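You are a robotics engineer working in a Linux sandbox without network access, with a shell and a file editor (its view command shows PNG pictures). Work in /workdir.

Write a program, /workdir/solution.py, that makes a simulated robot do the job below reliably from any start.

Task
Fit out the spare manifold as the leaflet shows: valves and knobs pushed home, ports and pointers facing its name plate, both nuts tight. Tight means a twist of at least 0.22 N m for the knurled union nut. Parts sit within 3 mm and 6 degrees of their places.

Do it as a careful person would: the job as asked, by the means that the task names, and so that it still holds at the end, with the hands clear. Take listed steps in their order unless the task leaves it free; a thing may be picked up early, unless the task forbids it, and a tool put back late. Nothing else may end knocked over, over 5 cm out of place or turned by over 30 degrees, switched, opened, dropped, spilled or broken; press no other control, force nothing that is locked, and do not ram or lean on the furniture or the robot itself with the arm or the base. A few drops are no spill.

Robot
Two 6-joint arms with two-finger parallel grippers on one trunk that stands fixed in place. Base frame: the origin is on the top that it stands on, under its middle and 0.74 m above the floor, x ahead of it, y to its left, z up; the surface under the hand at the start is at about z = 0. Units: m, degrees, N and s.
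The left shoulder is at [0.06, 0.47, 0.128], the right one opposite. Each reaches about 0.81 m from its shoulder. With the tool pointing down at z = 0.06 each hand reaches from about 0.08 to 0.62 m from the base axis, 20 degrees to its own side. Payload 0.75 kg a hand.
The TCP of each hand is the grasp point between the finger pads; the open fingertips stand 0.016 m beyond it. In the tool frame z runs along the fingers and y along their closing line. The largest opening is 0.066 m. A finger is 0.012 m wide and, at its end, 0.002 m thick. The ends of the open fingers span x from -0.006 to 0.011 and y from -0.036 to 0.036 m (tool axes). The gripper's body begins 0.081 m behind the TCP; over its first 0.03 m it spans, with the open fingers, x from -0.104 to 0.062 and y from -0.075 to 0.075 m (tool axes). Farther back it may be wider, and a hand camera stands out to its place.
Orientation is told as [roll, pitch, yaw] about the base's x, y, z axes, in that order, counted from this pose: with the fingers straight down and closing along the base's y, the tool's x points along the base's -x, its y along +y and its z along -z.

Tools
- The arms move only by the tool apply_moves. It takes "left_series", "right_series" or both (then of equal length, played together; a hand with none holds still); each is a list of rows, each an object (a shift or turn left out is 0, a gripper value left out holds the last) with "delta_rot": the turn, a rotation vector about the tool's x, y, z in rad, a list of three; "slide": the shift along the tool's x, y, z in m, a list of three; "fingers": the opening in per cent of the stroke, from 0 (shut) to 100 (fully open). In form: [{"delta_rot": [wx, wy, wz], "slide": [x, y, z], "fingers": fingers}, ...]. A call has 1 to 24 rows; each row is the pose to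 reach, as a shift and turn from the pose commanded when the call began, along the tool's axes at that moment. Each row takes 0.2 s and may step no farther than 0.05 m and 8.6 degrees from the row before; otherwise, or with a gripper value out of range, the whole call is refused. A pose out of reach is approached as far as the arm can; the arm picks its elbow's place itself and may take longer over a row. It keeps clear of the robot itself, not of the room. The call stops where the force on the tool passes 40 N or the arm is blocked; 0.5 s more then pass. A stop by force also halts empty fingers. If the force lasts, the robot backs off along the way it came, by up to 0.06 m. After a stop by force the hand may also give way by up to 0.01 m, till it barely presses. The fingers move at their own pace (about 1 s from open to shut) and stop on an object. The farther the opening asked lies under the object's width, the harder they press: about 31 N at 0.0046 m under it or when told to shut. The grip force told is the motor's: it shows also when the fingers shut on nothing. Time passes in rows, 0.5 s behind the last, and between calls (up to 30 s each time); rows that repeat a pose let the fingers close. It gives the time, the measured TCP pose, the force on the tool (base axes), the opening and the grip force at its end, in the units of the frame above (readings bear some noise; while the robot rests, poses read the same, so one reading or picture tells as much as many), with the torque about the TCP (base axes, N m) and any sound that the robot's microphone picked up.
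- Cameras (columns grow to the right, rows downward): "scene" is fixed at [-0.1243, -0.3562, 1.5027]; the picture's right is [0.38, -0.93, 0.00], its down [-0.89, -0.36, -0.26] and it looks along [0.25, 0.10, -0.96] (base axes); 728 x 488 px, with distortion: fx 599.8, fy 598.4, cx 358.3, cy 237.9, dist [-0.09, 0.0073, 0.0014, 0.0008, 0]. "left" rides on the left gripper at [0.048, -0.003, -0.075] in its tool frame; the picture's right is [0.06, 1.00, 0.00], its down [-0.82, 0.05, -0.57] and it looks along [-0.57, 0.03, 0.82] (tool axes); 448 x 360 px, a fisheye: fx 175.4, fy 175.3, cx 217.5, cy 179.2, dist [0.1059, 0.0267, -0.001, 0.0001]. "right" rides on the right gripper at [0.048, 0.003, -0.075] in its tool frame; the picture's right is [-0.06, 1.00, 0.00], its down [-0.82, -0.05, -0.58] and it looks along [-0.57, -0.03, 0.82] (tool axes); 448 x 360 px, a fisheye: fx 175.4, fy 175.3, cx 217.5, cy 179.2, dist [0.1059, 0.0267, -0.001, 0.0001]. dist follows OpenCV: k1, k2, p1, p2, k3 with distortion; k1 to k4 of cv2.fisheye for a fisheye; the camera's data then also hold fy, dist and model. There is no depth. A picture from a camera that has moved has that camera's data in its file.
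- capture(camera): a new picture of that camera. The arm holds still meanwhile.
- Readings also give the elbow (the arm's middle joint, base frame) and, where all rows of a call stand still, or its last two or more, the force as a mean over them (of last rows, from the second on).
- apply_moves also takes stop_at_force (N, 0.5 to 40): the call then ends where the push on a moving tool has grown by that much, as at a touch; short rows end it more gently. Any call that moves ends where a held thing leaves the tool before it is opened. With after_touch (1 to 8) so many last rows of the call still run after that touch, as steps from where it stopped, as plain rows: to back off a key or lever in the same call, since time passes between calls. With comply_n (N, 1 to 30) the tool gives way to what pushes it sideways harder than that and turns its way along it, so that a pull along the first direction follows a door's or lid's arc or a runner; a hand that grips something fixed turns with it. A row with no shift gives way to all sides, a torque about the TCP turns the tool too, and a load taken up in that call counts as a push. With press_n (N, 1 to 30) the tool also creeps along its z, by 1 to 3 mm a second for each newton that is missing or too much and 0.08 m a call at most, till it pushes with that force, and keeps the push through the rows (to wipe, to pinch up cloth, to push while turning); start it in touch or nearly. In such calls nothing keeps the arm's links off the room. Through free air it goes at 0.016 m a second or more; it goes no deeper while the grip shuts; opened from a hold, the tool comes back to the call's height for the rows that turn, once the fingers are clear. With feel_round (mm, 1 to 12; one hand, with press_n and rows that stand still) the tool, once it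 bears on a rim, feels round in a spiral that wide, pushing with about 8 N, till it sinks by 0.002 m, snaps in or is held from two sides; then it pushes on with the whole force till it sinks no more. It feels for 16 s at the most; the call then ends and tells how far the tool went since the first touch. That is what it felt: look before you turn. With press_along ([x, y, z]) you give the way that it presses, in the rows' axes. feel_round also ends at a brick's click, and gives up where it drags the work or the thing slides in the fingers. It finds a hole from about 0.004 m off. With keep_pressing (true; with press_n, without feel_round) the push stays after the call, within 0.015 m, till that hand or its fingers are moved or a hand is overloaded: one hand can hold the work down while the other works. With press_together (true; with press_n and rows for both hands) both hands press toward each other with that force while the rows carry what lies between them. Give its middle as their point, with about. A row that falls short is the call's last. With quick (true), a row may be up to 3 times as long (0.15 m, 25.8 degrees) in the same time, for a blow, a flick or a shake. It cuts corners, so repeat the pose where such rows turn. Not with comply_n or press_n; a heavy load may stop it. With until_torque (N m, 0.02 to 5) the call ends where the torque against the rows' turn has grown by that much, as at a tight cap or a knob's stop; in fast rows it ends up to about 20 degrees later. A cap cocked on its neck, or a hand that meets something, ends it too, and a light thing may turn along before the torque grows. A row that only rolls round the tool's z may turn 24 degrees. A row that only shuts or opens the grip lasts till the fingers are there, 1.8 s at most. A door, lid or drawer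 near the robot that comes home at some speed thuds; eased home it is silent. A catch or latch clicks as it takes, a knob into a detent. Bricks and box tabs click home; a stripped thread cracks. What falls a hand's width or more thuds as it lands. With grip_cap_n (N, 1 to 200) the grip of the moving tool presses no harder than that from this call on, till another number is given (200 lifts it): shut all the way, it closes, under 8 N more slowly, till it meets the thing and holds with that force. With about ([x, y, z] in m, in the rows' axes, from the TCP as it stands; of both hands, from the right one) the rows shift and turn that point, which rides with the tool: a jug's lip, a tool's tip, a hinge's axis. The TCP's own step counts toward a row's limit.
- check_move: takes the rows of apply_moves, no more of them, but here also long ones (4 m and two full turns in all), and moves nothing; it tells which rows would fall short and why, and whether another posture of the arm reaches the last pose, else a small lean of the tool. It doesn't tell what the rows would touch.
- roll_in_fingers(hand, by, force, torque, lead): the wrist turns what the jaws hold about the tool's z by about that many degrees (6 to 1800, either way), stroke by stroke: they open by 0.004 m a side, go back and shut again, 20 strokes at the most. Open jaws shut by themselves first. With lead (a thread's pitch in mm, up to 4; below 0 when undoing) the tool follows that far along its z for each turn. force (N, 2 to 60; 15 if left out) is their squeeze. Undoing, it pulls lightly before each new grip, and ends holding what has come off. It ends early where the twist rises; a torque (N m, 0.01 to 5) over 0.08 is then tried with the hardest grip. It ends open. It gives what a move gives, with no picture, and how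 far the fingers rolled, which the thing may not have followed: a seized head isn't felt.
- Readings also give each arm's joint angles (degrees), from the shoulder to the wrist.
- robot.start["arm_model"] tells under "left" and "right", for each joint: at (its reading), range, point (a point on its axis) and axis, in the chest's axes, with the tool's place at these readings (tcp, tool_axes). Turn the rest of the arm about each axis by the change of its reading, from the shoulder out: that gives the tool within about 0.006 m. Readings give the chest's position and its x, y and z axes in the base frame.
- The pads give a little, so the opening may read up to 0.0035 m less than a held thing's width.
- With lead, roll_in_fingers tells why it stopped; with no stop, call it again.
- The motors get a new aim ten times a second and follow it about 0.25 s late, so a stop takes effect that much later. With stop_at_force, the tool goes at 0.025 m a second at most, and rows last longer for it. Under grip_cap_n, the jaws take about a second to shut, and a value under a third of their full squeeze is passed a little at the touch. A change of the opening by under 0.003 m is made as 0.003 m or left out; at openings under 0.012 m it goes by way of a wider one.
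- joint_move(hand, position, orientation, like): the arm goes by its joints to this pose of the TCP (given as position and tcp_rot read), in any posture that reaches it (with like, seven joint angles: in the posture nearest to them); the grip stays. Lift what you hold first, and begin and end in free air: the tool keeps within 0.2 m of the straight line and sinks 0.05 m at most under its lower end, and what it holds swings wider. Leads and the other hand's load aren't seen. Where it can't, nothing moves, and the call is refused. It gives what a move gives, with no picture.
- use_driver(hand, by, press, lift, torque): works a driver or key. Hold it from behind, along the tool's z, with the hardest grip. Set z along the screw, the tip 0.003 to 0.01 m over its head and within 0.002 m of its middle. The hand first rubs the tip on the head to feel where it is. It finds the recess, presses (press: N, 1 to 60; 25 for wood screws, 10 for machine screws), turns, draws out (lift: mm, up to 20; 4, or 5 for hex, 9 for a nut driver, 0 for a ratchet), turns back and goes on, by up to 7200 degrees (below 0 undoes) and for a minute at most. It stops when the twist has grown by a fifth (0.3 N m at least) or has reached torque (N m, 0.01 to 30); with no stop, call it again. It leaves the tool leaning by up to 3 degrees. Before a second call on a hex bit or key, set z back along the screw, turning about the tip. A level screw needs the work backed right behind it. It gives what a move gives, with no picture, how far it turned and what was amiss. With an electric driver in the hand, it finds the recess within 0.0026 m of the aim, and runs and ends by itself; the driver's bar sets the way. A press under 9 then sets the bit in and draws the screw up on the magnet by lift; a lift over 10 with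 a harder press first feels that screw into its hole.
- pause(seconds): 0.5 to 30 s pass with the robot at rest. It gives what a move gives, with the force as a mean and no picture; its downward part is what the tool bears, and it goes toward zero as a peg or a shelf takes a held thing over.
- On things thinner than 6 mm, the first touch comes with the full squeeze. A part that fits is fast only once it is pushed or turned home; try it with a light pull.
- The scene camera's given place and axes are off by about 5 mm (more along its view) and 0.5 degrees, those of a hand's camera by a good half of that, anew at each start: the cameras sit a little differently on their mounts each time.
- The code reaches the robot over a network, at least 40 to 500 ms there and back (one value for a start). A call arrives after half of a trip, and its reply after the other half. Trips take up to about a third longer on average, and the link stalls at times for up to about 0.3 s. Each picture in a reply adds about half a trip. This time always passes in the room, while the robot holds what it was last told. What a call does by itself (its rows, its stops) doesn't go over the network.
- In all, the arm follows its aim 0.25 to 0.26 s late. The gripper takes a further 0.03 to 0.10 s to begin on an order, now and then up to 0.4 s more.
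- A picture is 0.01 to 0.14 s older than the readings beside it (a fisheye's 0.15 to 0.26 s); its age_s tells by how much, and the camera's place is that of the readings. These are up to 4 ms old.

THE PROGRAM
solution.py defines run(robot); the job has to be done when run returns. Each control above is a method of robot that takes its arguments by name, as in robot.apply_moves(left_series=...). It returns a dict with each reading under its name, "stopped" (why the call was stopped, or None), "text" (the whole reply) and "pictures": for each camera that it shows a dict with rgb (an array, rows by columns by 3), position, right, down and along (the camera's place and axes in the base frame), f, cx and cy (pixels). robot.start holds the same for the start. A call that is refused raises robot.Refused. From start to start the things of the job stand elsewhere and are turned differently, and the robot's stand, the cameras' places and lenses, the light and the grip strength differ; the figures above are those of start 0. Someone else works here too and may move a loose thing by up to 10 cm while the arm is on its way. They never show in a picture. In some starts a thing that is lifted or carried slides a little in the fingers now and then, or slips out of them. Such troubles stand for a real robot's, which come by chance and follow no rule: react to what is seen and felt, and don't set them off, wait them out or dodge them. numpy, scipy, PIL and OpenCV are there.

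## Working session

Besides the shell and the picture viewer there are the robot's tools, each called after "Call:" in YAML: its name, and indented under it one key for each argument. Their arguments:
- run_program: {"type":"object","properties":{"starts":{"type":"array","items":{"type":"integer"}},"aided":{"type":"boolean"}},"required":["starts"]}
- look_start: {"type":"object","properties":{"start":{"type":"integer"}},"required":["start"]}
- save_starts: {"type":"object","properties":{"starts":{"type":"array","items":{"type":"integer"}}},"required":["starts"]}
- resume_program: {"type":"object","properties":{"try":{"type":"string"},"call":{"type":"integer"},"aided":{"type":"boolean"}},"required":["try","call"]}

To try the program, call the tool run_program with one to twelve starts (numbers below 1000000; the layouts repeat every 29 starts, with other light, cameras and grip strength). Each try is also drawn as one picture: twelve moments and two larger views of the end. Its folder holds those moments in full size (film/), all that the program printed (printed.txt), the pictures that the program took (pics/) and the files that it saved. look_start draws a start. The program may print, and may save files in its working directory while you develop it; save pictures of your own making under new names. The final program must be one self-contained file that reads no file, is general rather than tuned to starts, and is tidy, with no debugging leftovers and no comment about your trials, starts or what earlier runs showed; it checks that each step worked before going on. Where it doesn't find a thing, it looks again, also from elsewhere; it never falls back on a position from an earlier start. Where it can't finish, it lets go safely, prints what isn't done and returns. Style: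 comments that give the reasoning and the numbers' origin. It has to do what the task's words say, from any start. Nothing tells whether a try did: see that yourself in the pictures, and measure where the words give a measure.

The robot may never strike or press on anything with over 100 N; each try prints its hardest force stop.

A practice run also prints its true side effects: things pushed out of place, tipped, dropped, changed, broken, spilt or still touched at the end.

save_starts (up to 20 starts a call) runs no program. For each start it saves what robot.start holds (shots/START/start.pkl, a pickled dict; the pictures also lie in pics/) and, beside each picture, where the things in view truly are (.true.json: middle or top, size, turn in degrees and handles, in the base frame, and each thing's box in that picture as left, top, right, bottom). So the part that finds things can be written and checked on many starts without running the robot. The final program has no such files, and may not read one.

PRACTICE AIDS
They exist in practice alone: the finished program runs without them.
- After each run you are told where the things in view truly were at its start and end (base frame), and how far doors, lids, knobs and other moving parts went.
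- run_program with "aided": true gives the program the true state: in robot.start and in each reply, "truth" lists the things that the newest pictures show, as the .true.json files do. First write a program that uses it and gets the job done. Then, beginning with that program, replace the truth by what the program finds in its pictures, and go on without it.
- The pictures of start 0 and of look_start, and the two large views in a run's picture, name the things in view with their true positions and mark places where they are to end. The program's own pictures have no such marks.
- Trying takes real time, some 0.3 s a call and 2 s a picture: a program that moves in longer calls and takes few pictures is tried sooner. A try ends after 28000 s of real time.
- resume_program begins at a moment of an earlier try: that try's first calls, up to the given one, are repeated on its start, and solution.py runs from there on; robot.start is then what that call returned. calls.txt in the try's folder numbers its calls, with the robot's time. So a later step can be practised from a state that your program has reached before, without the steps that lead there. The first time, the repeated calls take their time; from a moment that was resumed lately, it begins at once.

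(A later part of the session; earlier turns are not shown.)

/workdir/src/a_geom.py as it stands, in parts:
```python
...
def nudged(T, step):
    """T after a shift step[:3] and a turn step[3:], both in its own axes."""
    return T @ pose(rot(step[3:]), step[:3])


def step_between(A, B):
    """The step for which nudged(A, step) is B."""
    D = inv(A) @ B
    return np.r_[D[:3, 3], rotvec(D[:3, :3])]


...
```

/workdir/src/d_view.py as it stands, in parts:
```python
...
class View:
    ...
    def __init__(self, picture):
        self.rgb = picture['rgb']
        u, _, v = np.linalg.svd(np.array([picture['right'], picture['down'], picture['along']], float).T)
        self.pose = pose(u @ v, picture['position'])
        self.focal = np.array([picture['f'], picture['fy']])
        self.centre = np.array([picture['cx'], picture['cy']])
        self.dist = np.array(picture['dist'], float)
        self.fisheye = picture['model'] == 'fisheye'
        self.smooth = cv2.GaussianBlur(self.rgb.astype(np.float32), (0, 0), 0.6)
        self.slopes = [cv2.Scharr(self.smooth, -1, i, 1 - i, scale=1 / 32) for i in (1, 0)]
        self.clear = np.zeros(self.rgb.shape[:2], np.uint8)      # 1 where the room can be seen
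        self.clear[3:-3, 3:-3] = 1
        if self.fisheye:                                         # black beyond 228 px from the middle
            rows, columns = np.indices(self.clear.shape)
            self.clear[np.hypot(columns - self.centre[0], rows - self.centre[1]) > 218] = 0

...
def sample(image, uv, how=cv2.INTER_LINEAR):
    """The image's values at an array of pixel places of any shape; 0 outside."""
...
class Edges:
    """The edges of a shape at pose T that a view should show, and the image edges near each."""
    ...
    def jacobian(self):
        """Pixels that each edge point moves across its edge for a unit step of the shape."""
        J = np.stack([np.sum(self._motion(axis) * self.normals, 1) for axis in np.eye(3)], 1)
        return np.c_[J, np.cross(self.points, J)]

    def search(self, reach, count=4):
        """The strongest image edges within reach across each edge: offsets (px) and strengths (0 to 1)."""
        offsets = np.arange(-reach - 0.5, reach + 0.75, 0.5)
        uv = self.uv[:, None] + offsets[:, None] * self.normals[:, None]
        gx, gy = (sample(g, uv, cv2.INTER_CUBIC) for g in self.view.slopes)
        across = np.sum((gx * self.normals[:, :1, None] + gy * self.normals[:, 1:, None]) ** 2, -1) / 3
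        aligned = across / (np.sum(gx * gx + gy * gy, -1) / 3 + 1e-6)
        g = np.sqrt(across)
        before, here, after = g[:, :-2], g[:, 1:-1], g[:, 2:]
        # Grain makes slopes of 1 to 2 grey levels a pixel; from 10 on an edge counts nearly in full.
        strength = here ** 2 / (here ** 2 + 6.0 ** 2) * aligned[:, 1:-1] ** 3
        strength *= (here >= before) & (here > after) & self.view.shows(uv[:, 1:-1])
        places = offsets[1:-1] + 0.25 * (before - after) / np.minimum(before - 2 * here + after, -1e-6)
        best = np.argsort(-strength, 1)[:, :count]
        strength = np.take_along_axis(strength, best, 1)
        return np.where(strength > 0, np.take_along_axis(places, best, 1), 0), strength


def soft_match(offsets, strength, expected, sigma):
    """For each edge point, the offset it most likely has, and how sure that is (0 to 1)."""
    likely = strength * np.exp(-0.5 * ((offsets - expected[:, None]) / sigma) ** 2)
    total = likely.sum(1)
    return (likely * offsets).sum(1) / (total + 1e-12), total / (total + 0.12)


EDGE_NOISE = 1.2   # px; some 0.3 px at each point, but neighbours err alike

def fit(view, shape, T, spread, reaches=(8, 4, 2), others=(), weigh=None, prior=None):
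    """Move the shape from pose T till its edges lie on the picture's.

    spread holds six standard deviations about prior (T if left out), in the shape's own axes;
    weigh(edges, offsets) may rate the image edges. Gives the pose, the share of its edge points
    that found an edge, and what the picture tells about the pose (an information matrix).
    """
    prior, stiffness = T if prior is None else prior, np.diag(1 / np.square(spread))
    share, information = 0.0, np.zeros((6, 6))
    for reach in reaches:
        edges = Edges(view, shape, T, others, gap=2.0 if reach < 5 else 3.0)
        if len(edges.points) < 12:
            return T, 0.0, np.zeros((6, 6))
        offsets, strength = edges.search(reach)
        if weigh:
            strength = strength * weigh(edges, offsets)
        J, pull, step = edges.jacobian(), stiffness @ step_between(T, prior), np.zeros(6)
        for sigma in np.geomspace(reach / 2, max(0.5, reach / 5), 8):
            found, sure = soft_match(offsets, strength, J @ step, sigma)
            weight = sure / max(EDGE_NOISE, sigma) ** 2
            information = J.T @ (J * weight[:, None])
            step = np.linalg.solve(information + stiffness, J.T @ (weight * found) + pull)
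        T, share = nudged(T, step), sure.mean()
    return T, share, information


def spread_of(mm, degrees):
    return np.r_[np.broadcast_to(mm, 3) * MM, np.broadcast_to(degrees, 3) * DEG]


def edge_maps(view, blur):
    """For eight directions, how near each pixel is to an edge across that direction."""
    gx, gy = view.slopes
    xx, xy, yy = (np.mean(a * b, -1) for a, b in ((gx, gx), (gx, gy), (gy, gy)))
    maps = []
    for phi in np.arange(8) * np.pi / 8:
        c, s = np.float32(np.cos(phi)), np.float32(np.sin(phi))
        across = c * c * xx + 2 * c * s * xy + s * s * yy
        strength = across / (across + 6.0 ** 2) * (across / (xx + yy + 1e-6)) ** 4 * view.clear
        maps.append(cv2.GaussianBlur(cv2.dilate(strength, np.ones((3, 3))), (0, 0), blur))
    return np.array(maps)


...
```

View /tmp/a.png

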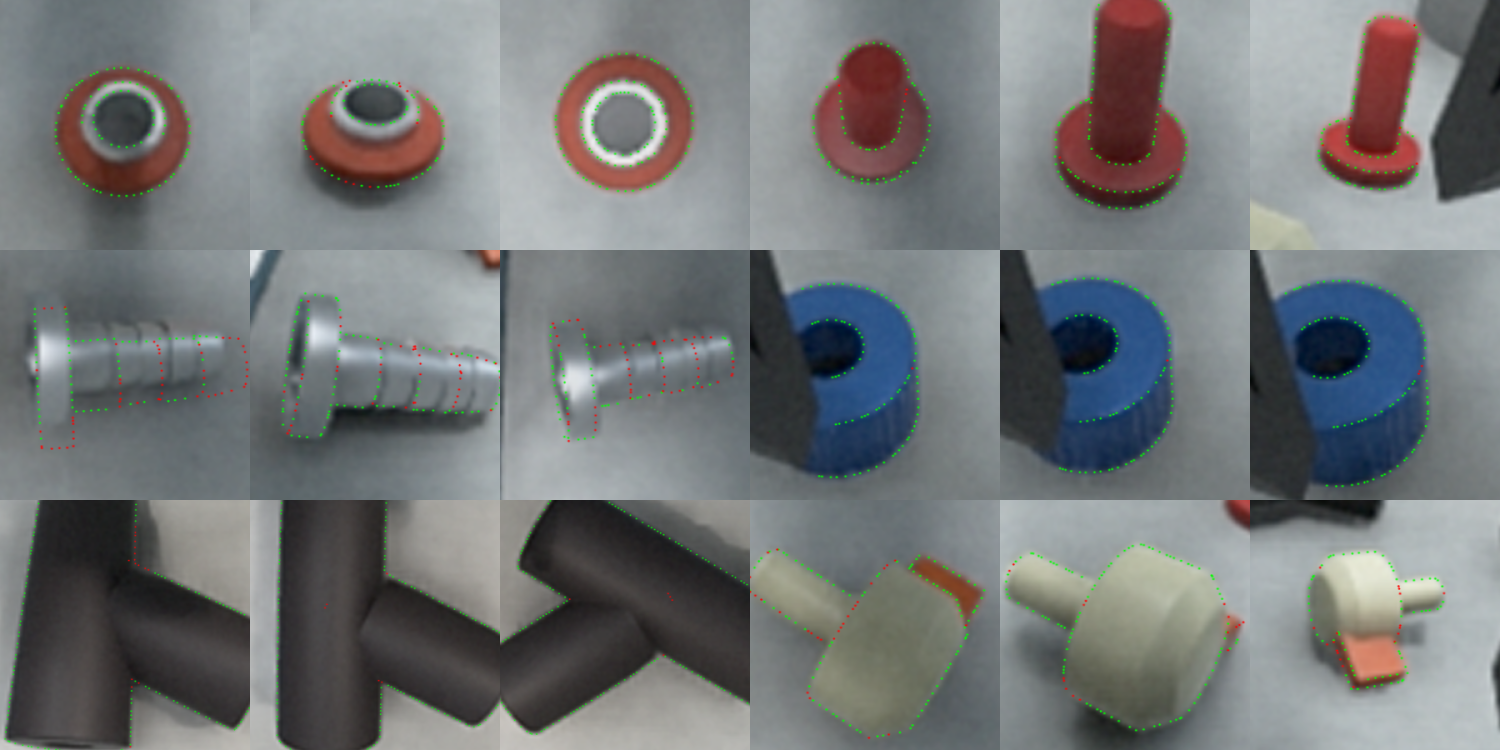

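```bash
cd /workdir; export OMP_NUM_THREADS=1; cp src/d_view.py /tmp/d_view.bak; for g in 1.5 2.2; do python3 - <<E
s=open('/tmp/d_view.bak').read()
s=s.replace("self.slopes = [cv2.Scharr(self.smooth,","self.lin=cv2.GaussianBlur(((self.rgb/128.)**$g*128/$g*1.3).astype(np.float32),(0,0),0.6)\n        self.slopes = [cv2.Scharr(self.lin,")
open('src/d_view.py','w').write(s)
E
echo gamma $g; python3 dev/ba_finger.py | head -1; python3 dev/ba_part.py | grep -v '^ *\[\[' | awk 'NR%4!=3' | cut -c1-190; done; cp /tmp/d_view.bak src/d_view.py
python3 - <<'E'
import cv2,numpy as np
im=cv2.imread('/workdir/runs/004_start0/pics/046_right.png')[::-1,::-1]
print(im[215:235:4,186:200,1]); print(im[215:235:4,224:238,1])
E
```

```text
gamma 1.5
Ax=9.08(0.24) Ay=0.00(0.08) Az=16.50(0.33) Bx=-1.22(0.24) By=-0.16(0.05) Bz=16.15(0.27) Cx=19.76(0.23) Cy=24.25(0.21) Cz=-38.00(0.01) Hx=-27.38(0.26) Hy=7.23(0.05) Hz=-55.00(0.01) | share 0.81 rms 0.19
ring
sr=7.63(0.09) c=0.55(0.26) b=5.69(0.07) m=3.01(1.50) mz=2.51(1.50) | share 0.82 rms 0.24
 [  2.18   2.05   4.84   6.49   3.96]] [-0.   -0.02  1.  ]
plug
f=5.48(0.27) r=6.79(0.07) h=39.22(0.56) c=1.13(0.28) | share 0.76 rms 0.25
 [ -5.16  -0.29  -2.71  -0.09  -4.44  -5.6   -0.62]] [0. 0. 1.]
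nip
f=5.80(0.15) r=6.78(0.16) r2=6.36(0.24) R=6.72(0.20) z0=15.07(0.28) dz=6.96(0.20) r3=5.99(0.33) h=39.86(0.47) | share 0.43 rms 0.40
 [ 12.5   13.46  10.91  13.55  14.75]] [-0.98  0.   -0.17]
nut
R=20.00(0.10) h=24.36(0.63) d=0.31(0.28) c=2.01(0.30) b=8.39(0.16) | share 0.84 rms 0.19
 [  1.68  -0.04  -3.32]] [-0.01  0.01  1.  ]
valve
r=14.95(0.05) pr=13.96(0.06) L=51.88(0.16) z0=38.12(0.18) a=63.19(0.27) | share 0.83 rms 0.18
 [  10.66   11.03   13.06   12.01   15.21    9.21   15.59   10.83]] [-0.02  1.   -0.01]
knob
sr=4.75(0.06) sc=0.96(0.25) sl=20.73(0.20) R=14.39(0.07) h1=12.60(0.27) R2=9.84(0.27) h=17.65(0.16) t=2.91(0.35) p0=1.58(0.18) p1=16.86(0.17) px=25.62(0.24) | share 0.68 rms 0.29
 [  11.38   14.44   13.43   14.65    9.85    9.65   12.38   12.33   14.42   11.8    14.34   14.96]] [-0.47  0.88 -0.  ]
gamma 2.2
Ax=9.09(0.24) Ay=-0.06(0.08) Az=16.70(0.33) Bx=-1.41(0.24) By=-0.21(0.05) Bz=16.35(0.28) Cx=19.73(0.23) Cy=24.35(0.21) Cz=-38.00(0.01) Hx=-27.40(0.26) Hy=7.12(0.05) Hz=-55.00(0.01) | share 0.79 rms 0.19
ring
sr=7.53(0.09) c=0.55(0.25) b=5.68(0.08) m=3.43(1.43) mz=1.42(0.86) | share 0.77 rms 0.22
 [  3.36   3.1    5.9    7.83   5.11]] [-0.   -0.01  1.  ]
plug
f=5.85(0.28) r=6.92(0.08) h=39.43(0.55) c=1.23(0.25) | share 0.71 rms 0.22
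 [ -4.26  -0.06  -2.19   0.59  -3.5   -5.18  -0.3 ]] [0. 0. 1.]
nip
f=5.69(0.15) r=6.78(0.17) r2=6.17(0.25) R=6.77(0.22) z0=14.96(0.30) dz=7.03(0.20) r3=5.94(0.33) h=39.99(0.47) | share 0.40 rms 0.39
 [ 12.17  13.69  10.81  14.07  14.67]] [-0.98  0.   -0.18]
nut
R=20.01(0.10) h=24.58(0.65) d=0.22(0.29) c=2.01(0.30) b=8.59(0.17) | share 0.80 rms 0.19
 [  1.98   0.2   -3.15]] [-0.01  0.01  1.  ]
valve
r=15.07(0.05) pr=14.07(0.06) L=51.89(0.16) z0=38.06(0.19) a=63.11(0.28) | share 0.81 rms 0.17
 [  11.23   11.52   13.56   12.61   15.77    9.71   16.17   11.5 ]] [-0.02  1.   -0.01]
knob
sr=4.75(0.07) sc=0.95(0.25) sl=20.78(0.21) R=14.39(0.07) h1=12.57(0.29) R2=10.13(0.33) h=17.70(0.15) t=3.23(0.39) p0=1.51(0.19) p1=16.78(0.18) px=25.45(0.24) | share 0.62 rms 0.30
 [  11.44   14.46   13.2    14.47    9.76    8.26   12.95   12.42   14.25   12.13   14.63   14.98]] [-0.46  0.89 -0.01]
[[143 138 137 136 134 135  83  35  20  18  23  23  23  25]
 [143 140 139 139 138 137  86  37  19  20  23  23  25  26]
 [148 145 144 142 141 144  74  27  21  23  22  22  24  26]
 [147 144 140 139 142 133  73  25  19  21  22  23  24  26]
 [148 143 139 137 138 130  80  27  19  23  23  22  23  25]]
[[20 19 18 16 14 16 24 27 22 29 37 50 69 78]
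 [18 16 14 12 12 13 15 15 15 15 14 13 15 14]
 [15 10 10 17 20 21 20 18 20 19 18 18 18 17]
 [12 22 27 26 26 25 24 25 24 24 24 23 22 21]
 [39 38 36 34 33 33 32 32 33 31 30 29 29 29]]
```

```bash
cd /workdir
python3 - <<'E'
s=open('/workdir/src/d_view.py').read()
s=s.replace('''        self.smooth = cv2.GaussianBlur(self.rgb.astype(np.float32), (0, 0), 0.6)
        self.slopes = [cv2.Scharr(self.smooth, -1, i, 1 - i, scale=1 / 32) for i in (1, 0)]
''','''        # The lens blurs light, not grey levels, so an edge is steepest at its true place only in the
        # squared picture; gain turns a slope of that back into grey levels.
        light = cv2.GaussianBlur(np.square(self.rgb, dtype=np.float32), (0, 0), 0.6)
        self.slopes = [cv2.Scharr(light, -1, i, 1 - i, scale=1 / 32) for i in (1, 0)]
        self.gain = 0.5 / np.sqrt(light.mean(-1) + 100)
''')
s=s.replace('''        strength = here ** 2 / (here ** 2 + 6.0 ** 2) * aligned[:, 1:-1] ** 3
''','''        contrast = (here * sample(self.view.gain, uv[:, 1:-1])) ** 2
        strength = contrast / (contrast + 5.0 ** 2) * aligned[:, 1:-1] ** 3
''')
s=s.replace("xx, xy, yy = (np.mean(a * b, -1) for","xx, xy, yy = (np.mean(a * b, -1) * view.gain ** 2 for")
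a=s.index('def fit('); b=s.index('def spread_of')
s=s[:a]+'''def fit(views, shape, T, spread, reaches=(8, 4, 2), others=(), weigh=None, prior=None):
    """Move the shape from pose T till its edges lie on those of the pictures.

    spread holds six standard deviations about prior (T if left out), in the shape's own axes;
    weigh(edges, offsets) may rate the image edges. Gives the pose, the share of its edge points
    that found an edge, and what the pictures tell about the pose (an information matrix).
    """
    prior, stiffness = T if prior is None else prior, np.diag(1 / np.square(spread))
    share, information = 0.0, np.zeros((6, 6))
    for reach in reaches:
        gathered = []
        for view in views:
            edges = Edges(view, shape, T, others, gap=2.0 if reach < 5 else 3.0)
            if len(edges.points) >= 8:
                offsets, strength = edges.search(reach)
                gathered.append((edges.jacobian(), offsets, strength * (weigh(edges, offsets) if weigh else 1)))
        if not gathered:
            return T, 0.0, np.zeros((6, 6))
        J, offsets, strength = (np.concatenate(arrays) for arrays in zip(*gathered))
        pull, step = stiffness @ step_between(T, prior), np.zeros(6)
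        for sigma in np.geomspace(reach / 2, max(0.5, reach / 5), 8):
            found, sure = soft_match(offsets, strength, J @ step, sigma)
            weight = sure / max(EDGE_NOISE, sigma) ** 2
            information = J.T @ (J * weight[:, None])
            step = np.linalg.solve(information + stiffness, J.T @ (weight * found) + pull)
        T, share = nudged(T, step), sure.mean()
    return T, share, information


'''+s[b:]
open('/workdir/src/d_view.py','w').write(s)
s=open('/workdir/src/b_shape.py').read()
s+='''
    def distance(self, points):
        """How far each point lies outside the shape (below 0: inside)."""
        R, origin = self.cones[:, :9].reshape(-1, 3, 3), self.cones[:, 9:12]
        r0, z0, r1, z1, _ = self.cones[:, 12:].T
        x, y, z = (points @ R[:, :, i].T - np.sum(origin * R[:, :, i], 1) for i in range(3))
        slope = (r1 - r0) / (z1 - z0)
        side = (np.hypot(x, y) - r0 - slope * (np.clip(z, z0, z1) - z0)) / np.hypot(1, slope)
        ends = np.maximum(z0 - z, z - z1)
        gaps = [np.hypot(np.maximum(side, 0), np.maximum(ends, 0)) + np.minimum(np.maximum(side, ends), 0)]
        for box in self.boxes:
            beyond = abs(points - box[:3]) - box[3:6]
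            gaps.append(np.linalg.norm(np.maximum(beyond, 0), axis=1) + np.minimum(beyond.max(1), 0))
        return np.column_stack(gaps).min(1)

    @functools.cached_property
    def bounds(self):
        """The middle and the half sizes of a box round the shape."""
        low, high = self.marks[:, :3].min(0), self.marks[:, :3].max(0)
        return (low + high) / 2, (high - low) / 2
'''
open('/workdir/src/b_shape.py','w').write(s)
s=open('/workdir/src/a_geom.py').read()
s=s.replace('import cv2\n','import functools\n\nimport cv2\n')
open('/workdir/src/a_geom.py','w').write(s)
import re
for f in ('ba.py','ba_finger.py','ba_man.py','ba_part.py'):
    s=open('/workdir/dev/'+f).read()
    s=re.sub(r"fit\((v|it\['view'\]),",r"fit([\1],",s)
    open('/workdir/dev/'+f,'w').write(s)
E
export OMP_NUM_THREADS=1; python3 dev/ba_finger.py | head -1;  python3 dev/ba_man.py | tail -1
```

```text
Ax=9.24(0.24) Ay=-0.04(0.08) Az=16.60(0.32) Bx=-1.17(0.24) By=-0.22(0.04) Bz=16.20(0.27) Cx=19.87(0.23) Cy=24.38(0.21) Cz=-38.00(0.01) Hx=-27.41(0.26) Hy=7.24(0.05) Hz=-55.00(0.01) | share 0.81 rms 0.20
px=44.35(0.03) py=195.32(0.09) pz=4.69(0.19) tr=23.90(0.02) tc=4.09(0.07) td=5.11(0.10) tl=187.53(0.08) tx=-0.02(0.01) tz=37.47(0.17) bx=28.02(0.04) by=129.17(0.09) bw=8.17(0.08) bz=34.98(0.25) P=162.16(0.05) nr=13.74(0.04) nz=74.14(0.20) Pr=14.01(0.02) Pz=89.61(0.19) Pc=0.01(0.15) Pb=9.24(0.02) sr=2.68(0.05) sz=4.73(0.23) sx=33.95(0.08) sy=183.18(0.11) S=64.00(0.00) cr=10.55(0.02) cz=65.20(0.19) Sr=6.27(0.02) Sz=87.76(0.20) Sd=2.84(0.09) Sc=2.10(0.03) Sb=4.15(0.16) l0=-41.32(0.03) l1=-28.74(0.03) ly=65.13(0.08) | share 0.73 rms 0.30
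```

```bash
cd /workdir; ls -la . src dev runs; wc -l src/* dev/*.py solution.py
```

```text
.:
total 44
drwxr-xr-x  8 agent agent 4096 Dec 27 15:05 .
drwxr-xr-x 22 root  root  4096 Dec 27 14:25 ..
drwxr-xr-x  2 agent agent 4096 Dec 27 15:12 dev
drwxr-xr-x  2 agent agent 4096 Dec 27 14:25 pics
drwxr-xr-x  7 agent agent 4096 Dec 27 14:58 runs
drwxr-xr-x 42 agent agent 4096 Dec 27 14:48 shots
-rw-r--r--  1 agent agent 4746 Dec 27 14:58 solution.py
drwxr-xr-x  2 agent agent 4096 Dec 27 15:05 src
drwxr-xr-x  3 agent agent 4096 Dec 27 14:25 start0

dev:
total 268
drwxr-xr-x 2 agent agent   4096 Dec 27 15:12 .
drwxr-xr-x 8 agent agent   4096 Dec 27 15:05 ..
-rw-r--r-- 1 agent agent   4119 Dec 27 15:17 ba.py
-rw-r--r-- 1 agent agent   1542 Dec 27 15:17 ba_finger.py
-rw-r--r-- 1 agent agent   2753 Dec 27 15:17 ba_man.py
-rw-r--r-- 1 agent agent   3592 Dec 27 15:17 ba_part.py
-rw-r--r-- 1 agent agent   1439 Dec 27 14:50 base.py
-rw-r--r-- 1 agent agent   1671 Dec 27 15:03 cam.py
-rw-r--r-- 1 agent agent    694 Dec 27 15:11 kerr.py
-rw-r--r-- 1 agent agent   1325 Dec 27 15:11 kerr2.py
-rw-r--r-- 1 agent agent   1449 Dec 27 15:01 kin.py
-rw-r--r-- 1 agent agent   1051 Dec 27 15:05 lib.py
-rw-r--r-- 1 agent agent    940 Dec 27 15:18 man.pkl
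-rw-r--r-- 1 agent agent    742 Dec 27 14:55 mont.py
-rw-r--r-- 1 agent agent 207355 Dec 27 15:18 poses.pkl
-rw-r--r-- 1 agent agent   1394 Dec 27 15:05 tri.py

runs:
total 28
drwxr-xr-x 7 agent agent 4096 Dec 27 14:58 .
drwxr-xr-x 8 agent agent 4096 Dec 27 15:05 ..
drwxr-xr-x 4 agent agent 4096 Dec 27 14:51 003_start0
drwxr-xr-x 4 agent agent 4096 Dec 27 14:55 004_start0
drwxr-xr-x 4 agent agent 4096 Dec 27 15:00 005_start0
drwxr-xr-x 4 agent agent 4096 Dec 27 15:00 005_start1
drwxr-xr-x 4 agent agent 4096 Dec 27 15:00 005_start3

src:
total 32
drwxr-xr-x 2 agent agent  4096 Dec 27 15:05 .
drwxr-xr-x 8 agent agent  4096 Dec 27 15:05 ..
-rw-r--r-- 1 agent agent  2083 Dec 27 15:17 a_geom.py
-rw-r--r-- 1 agent agent  7664 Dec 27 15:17 b_shape.py
-rw-r--r-- 1 agent agent 10815 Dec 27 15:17 d_view.py
   83 src/a_geom.py
  129 src/b_shape.py
  209 src/d_view.py
   67 dev/ba.py
   29 dev/ba_finger.py
   39 dev/ba_man.py
   48 dev/ba_part.py
   31 dev/base.py
   30 dev/cam.py
   12 dev/kerr.py
   22 dev/kerr2.py
   29 dev/kin.py
   18 dev/lib.py
   15 dev/mont.py
   19 dev/tri.py
   92 solution.py
  872 total
```

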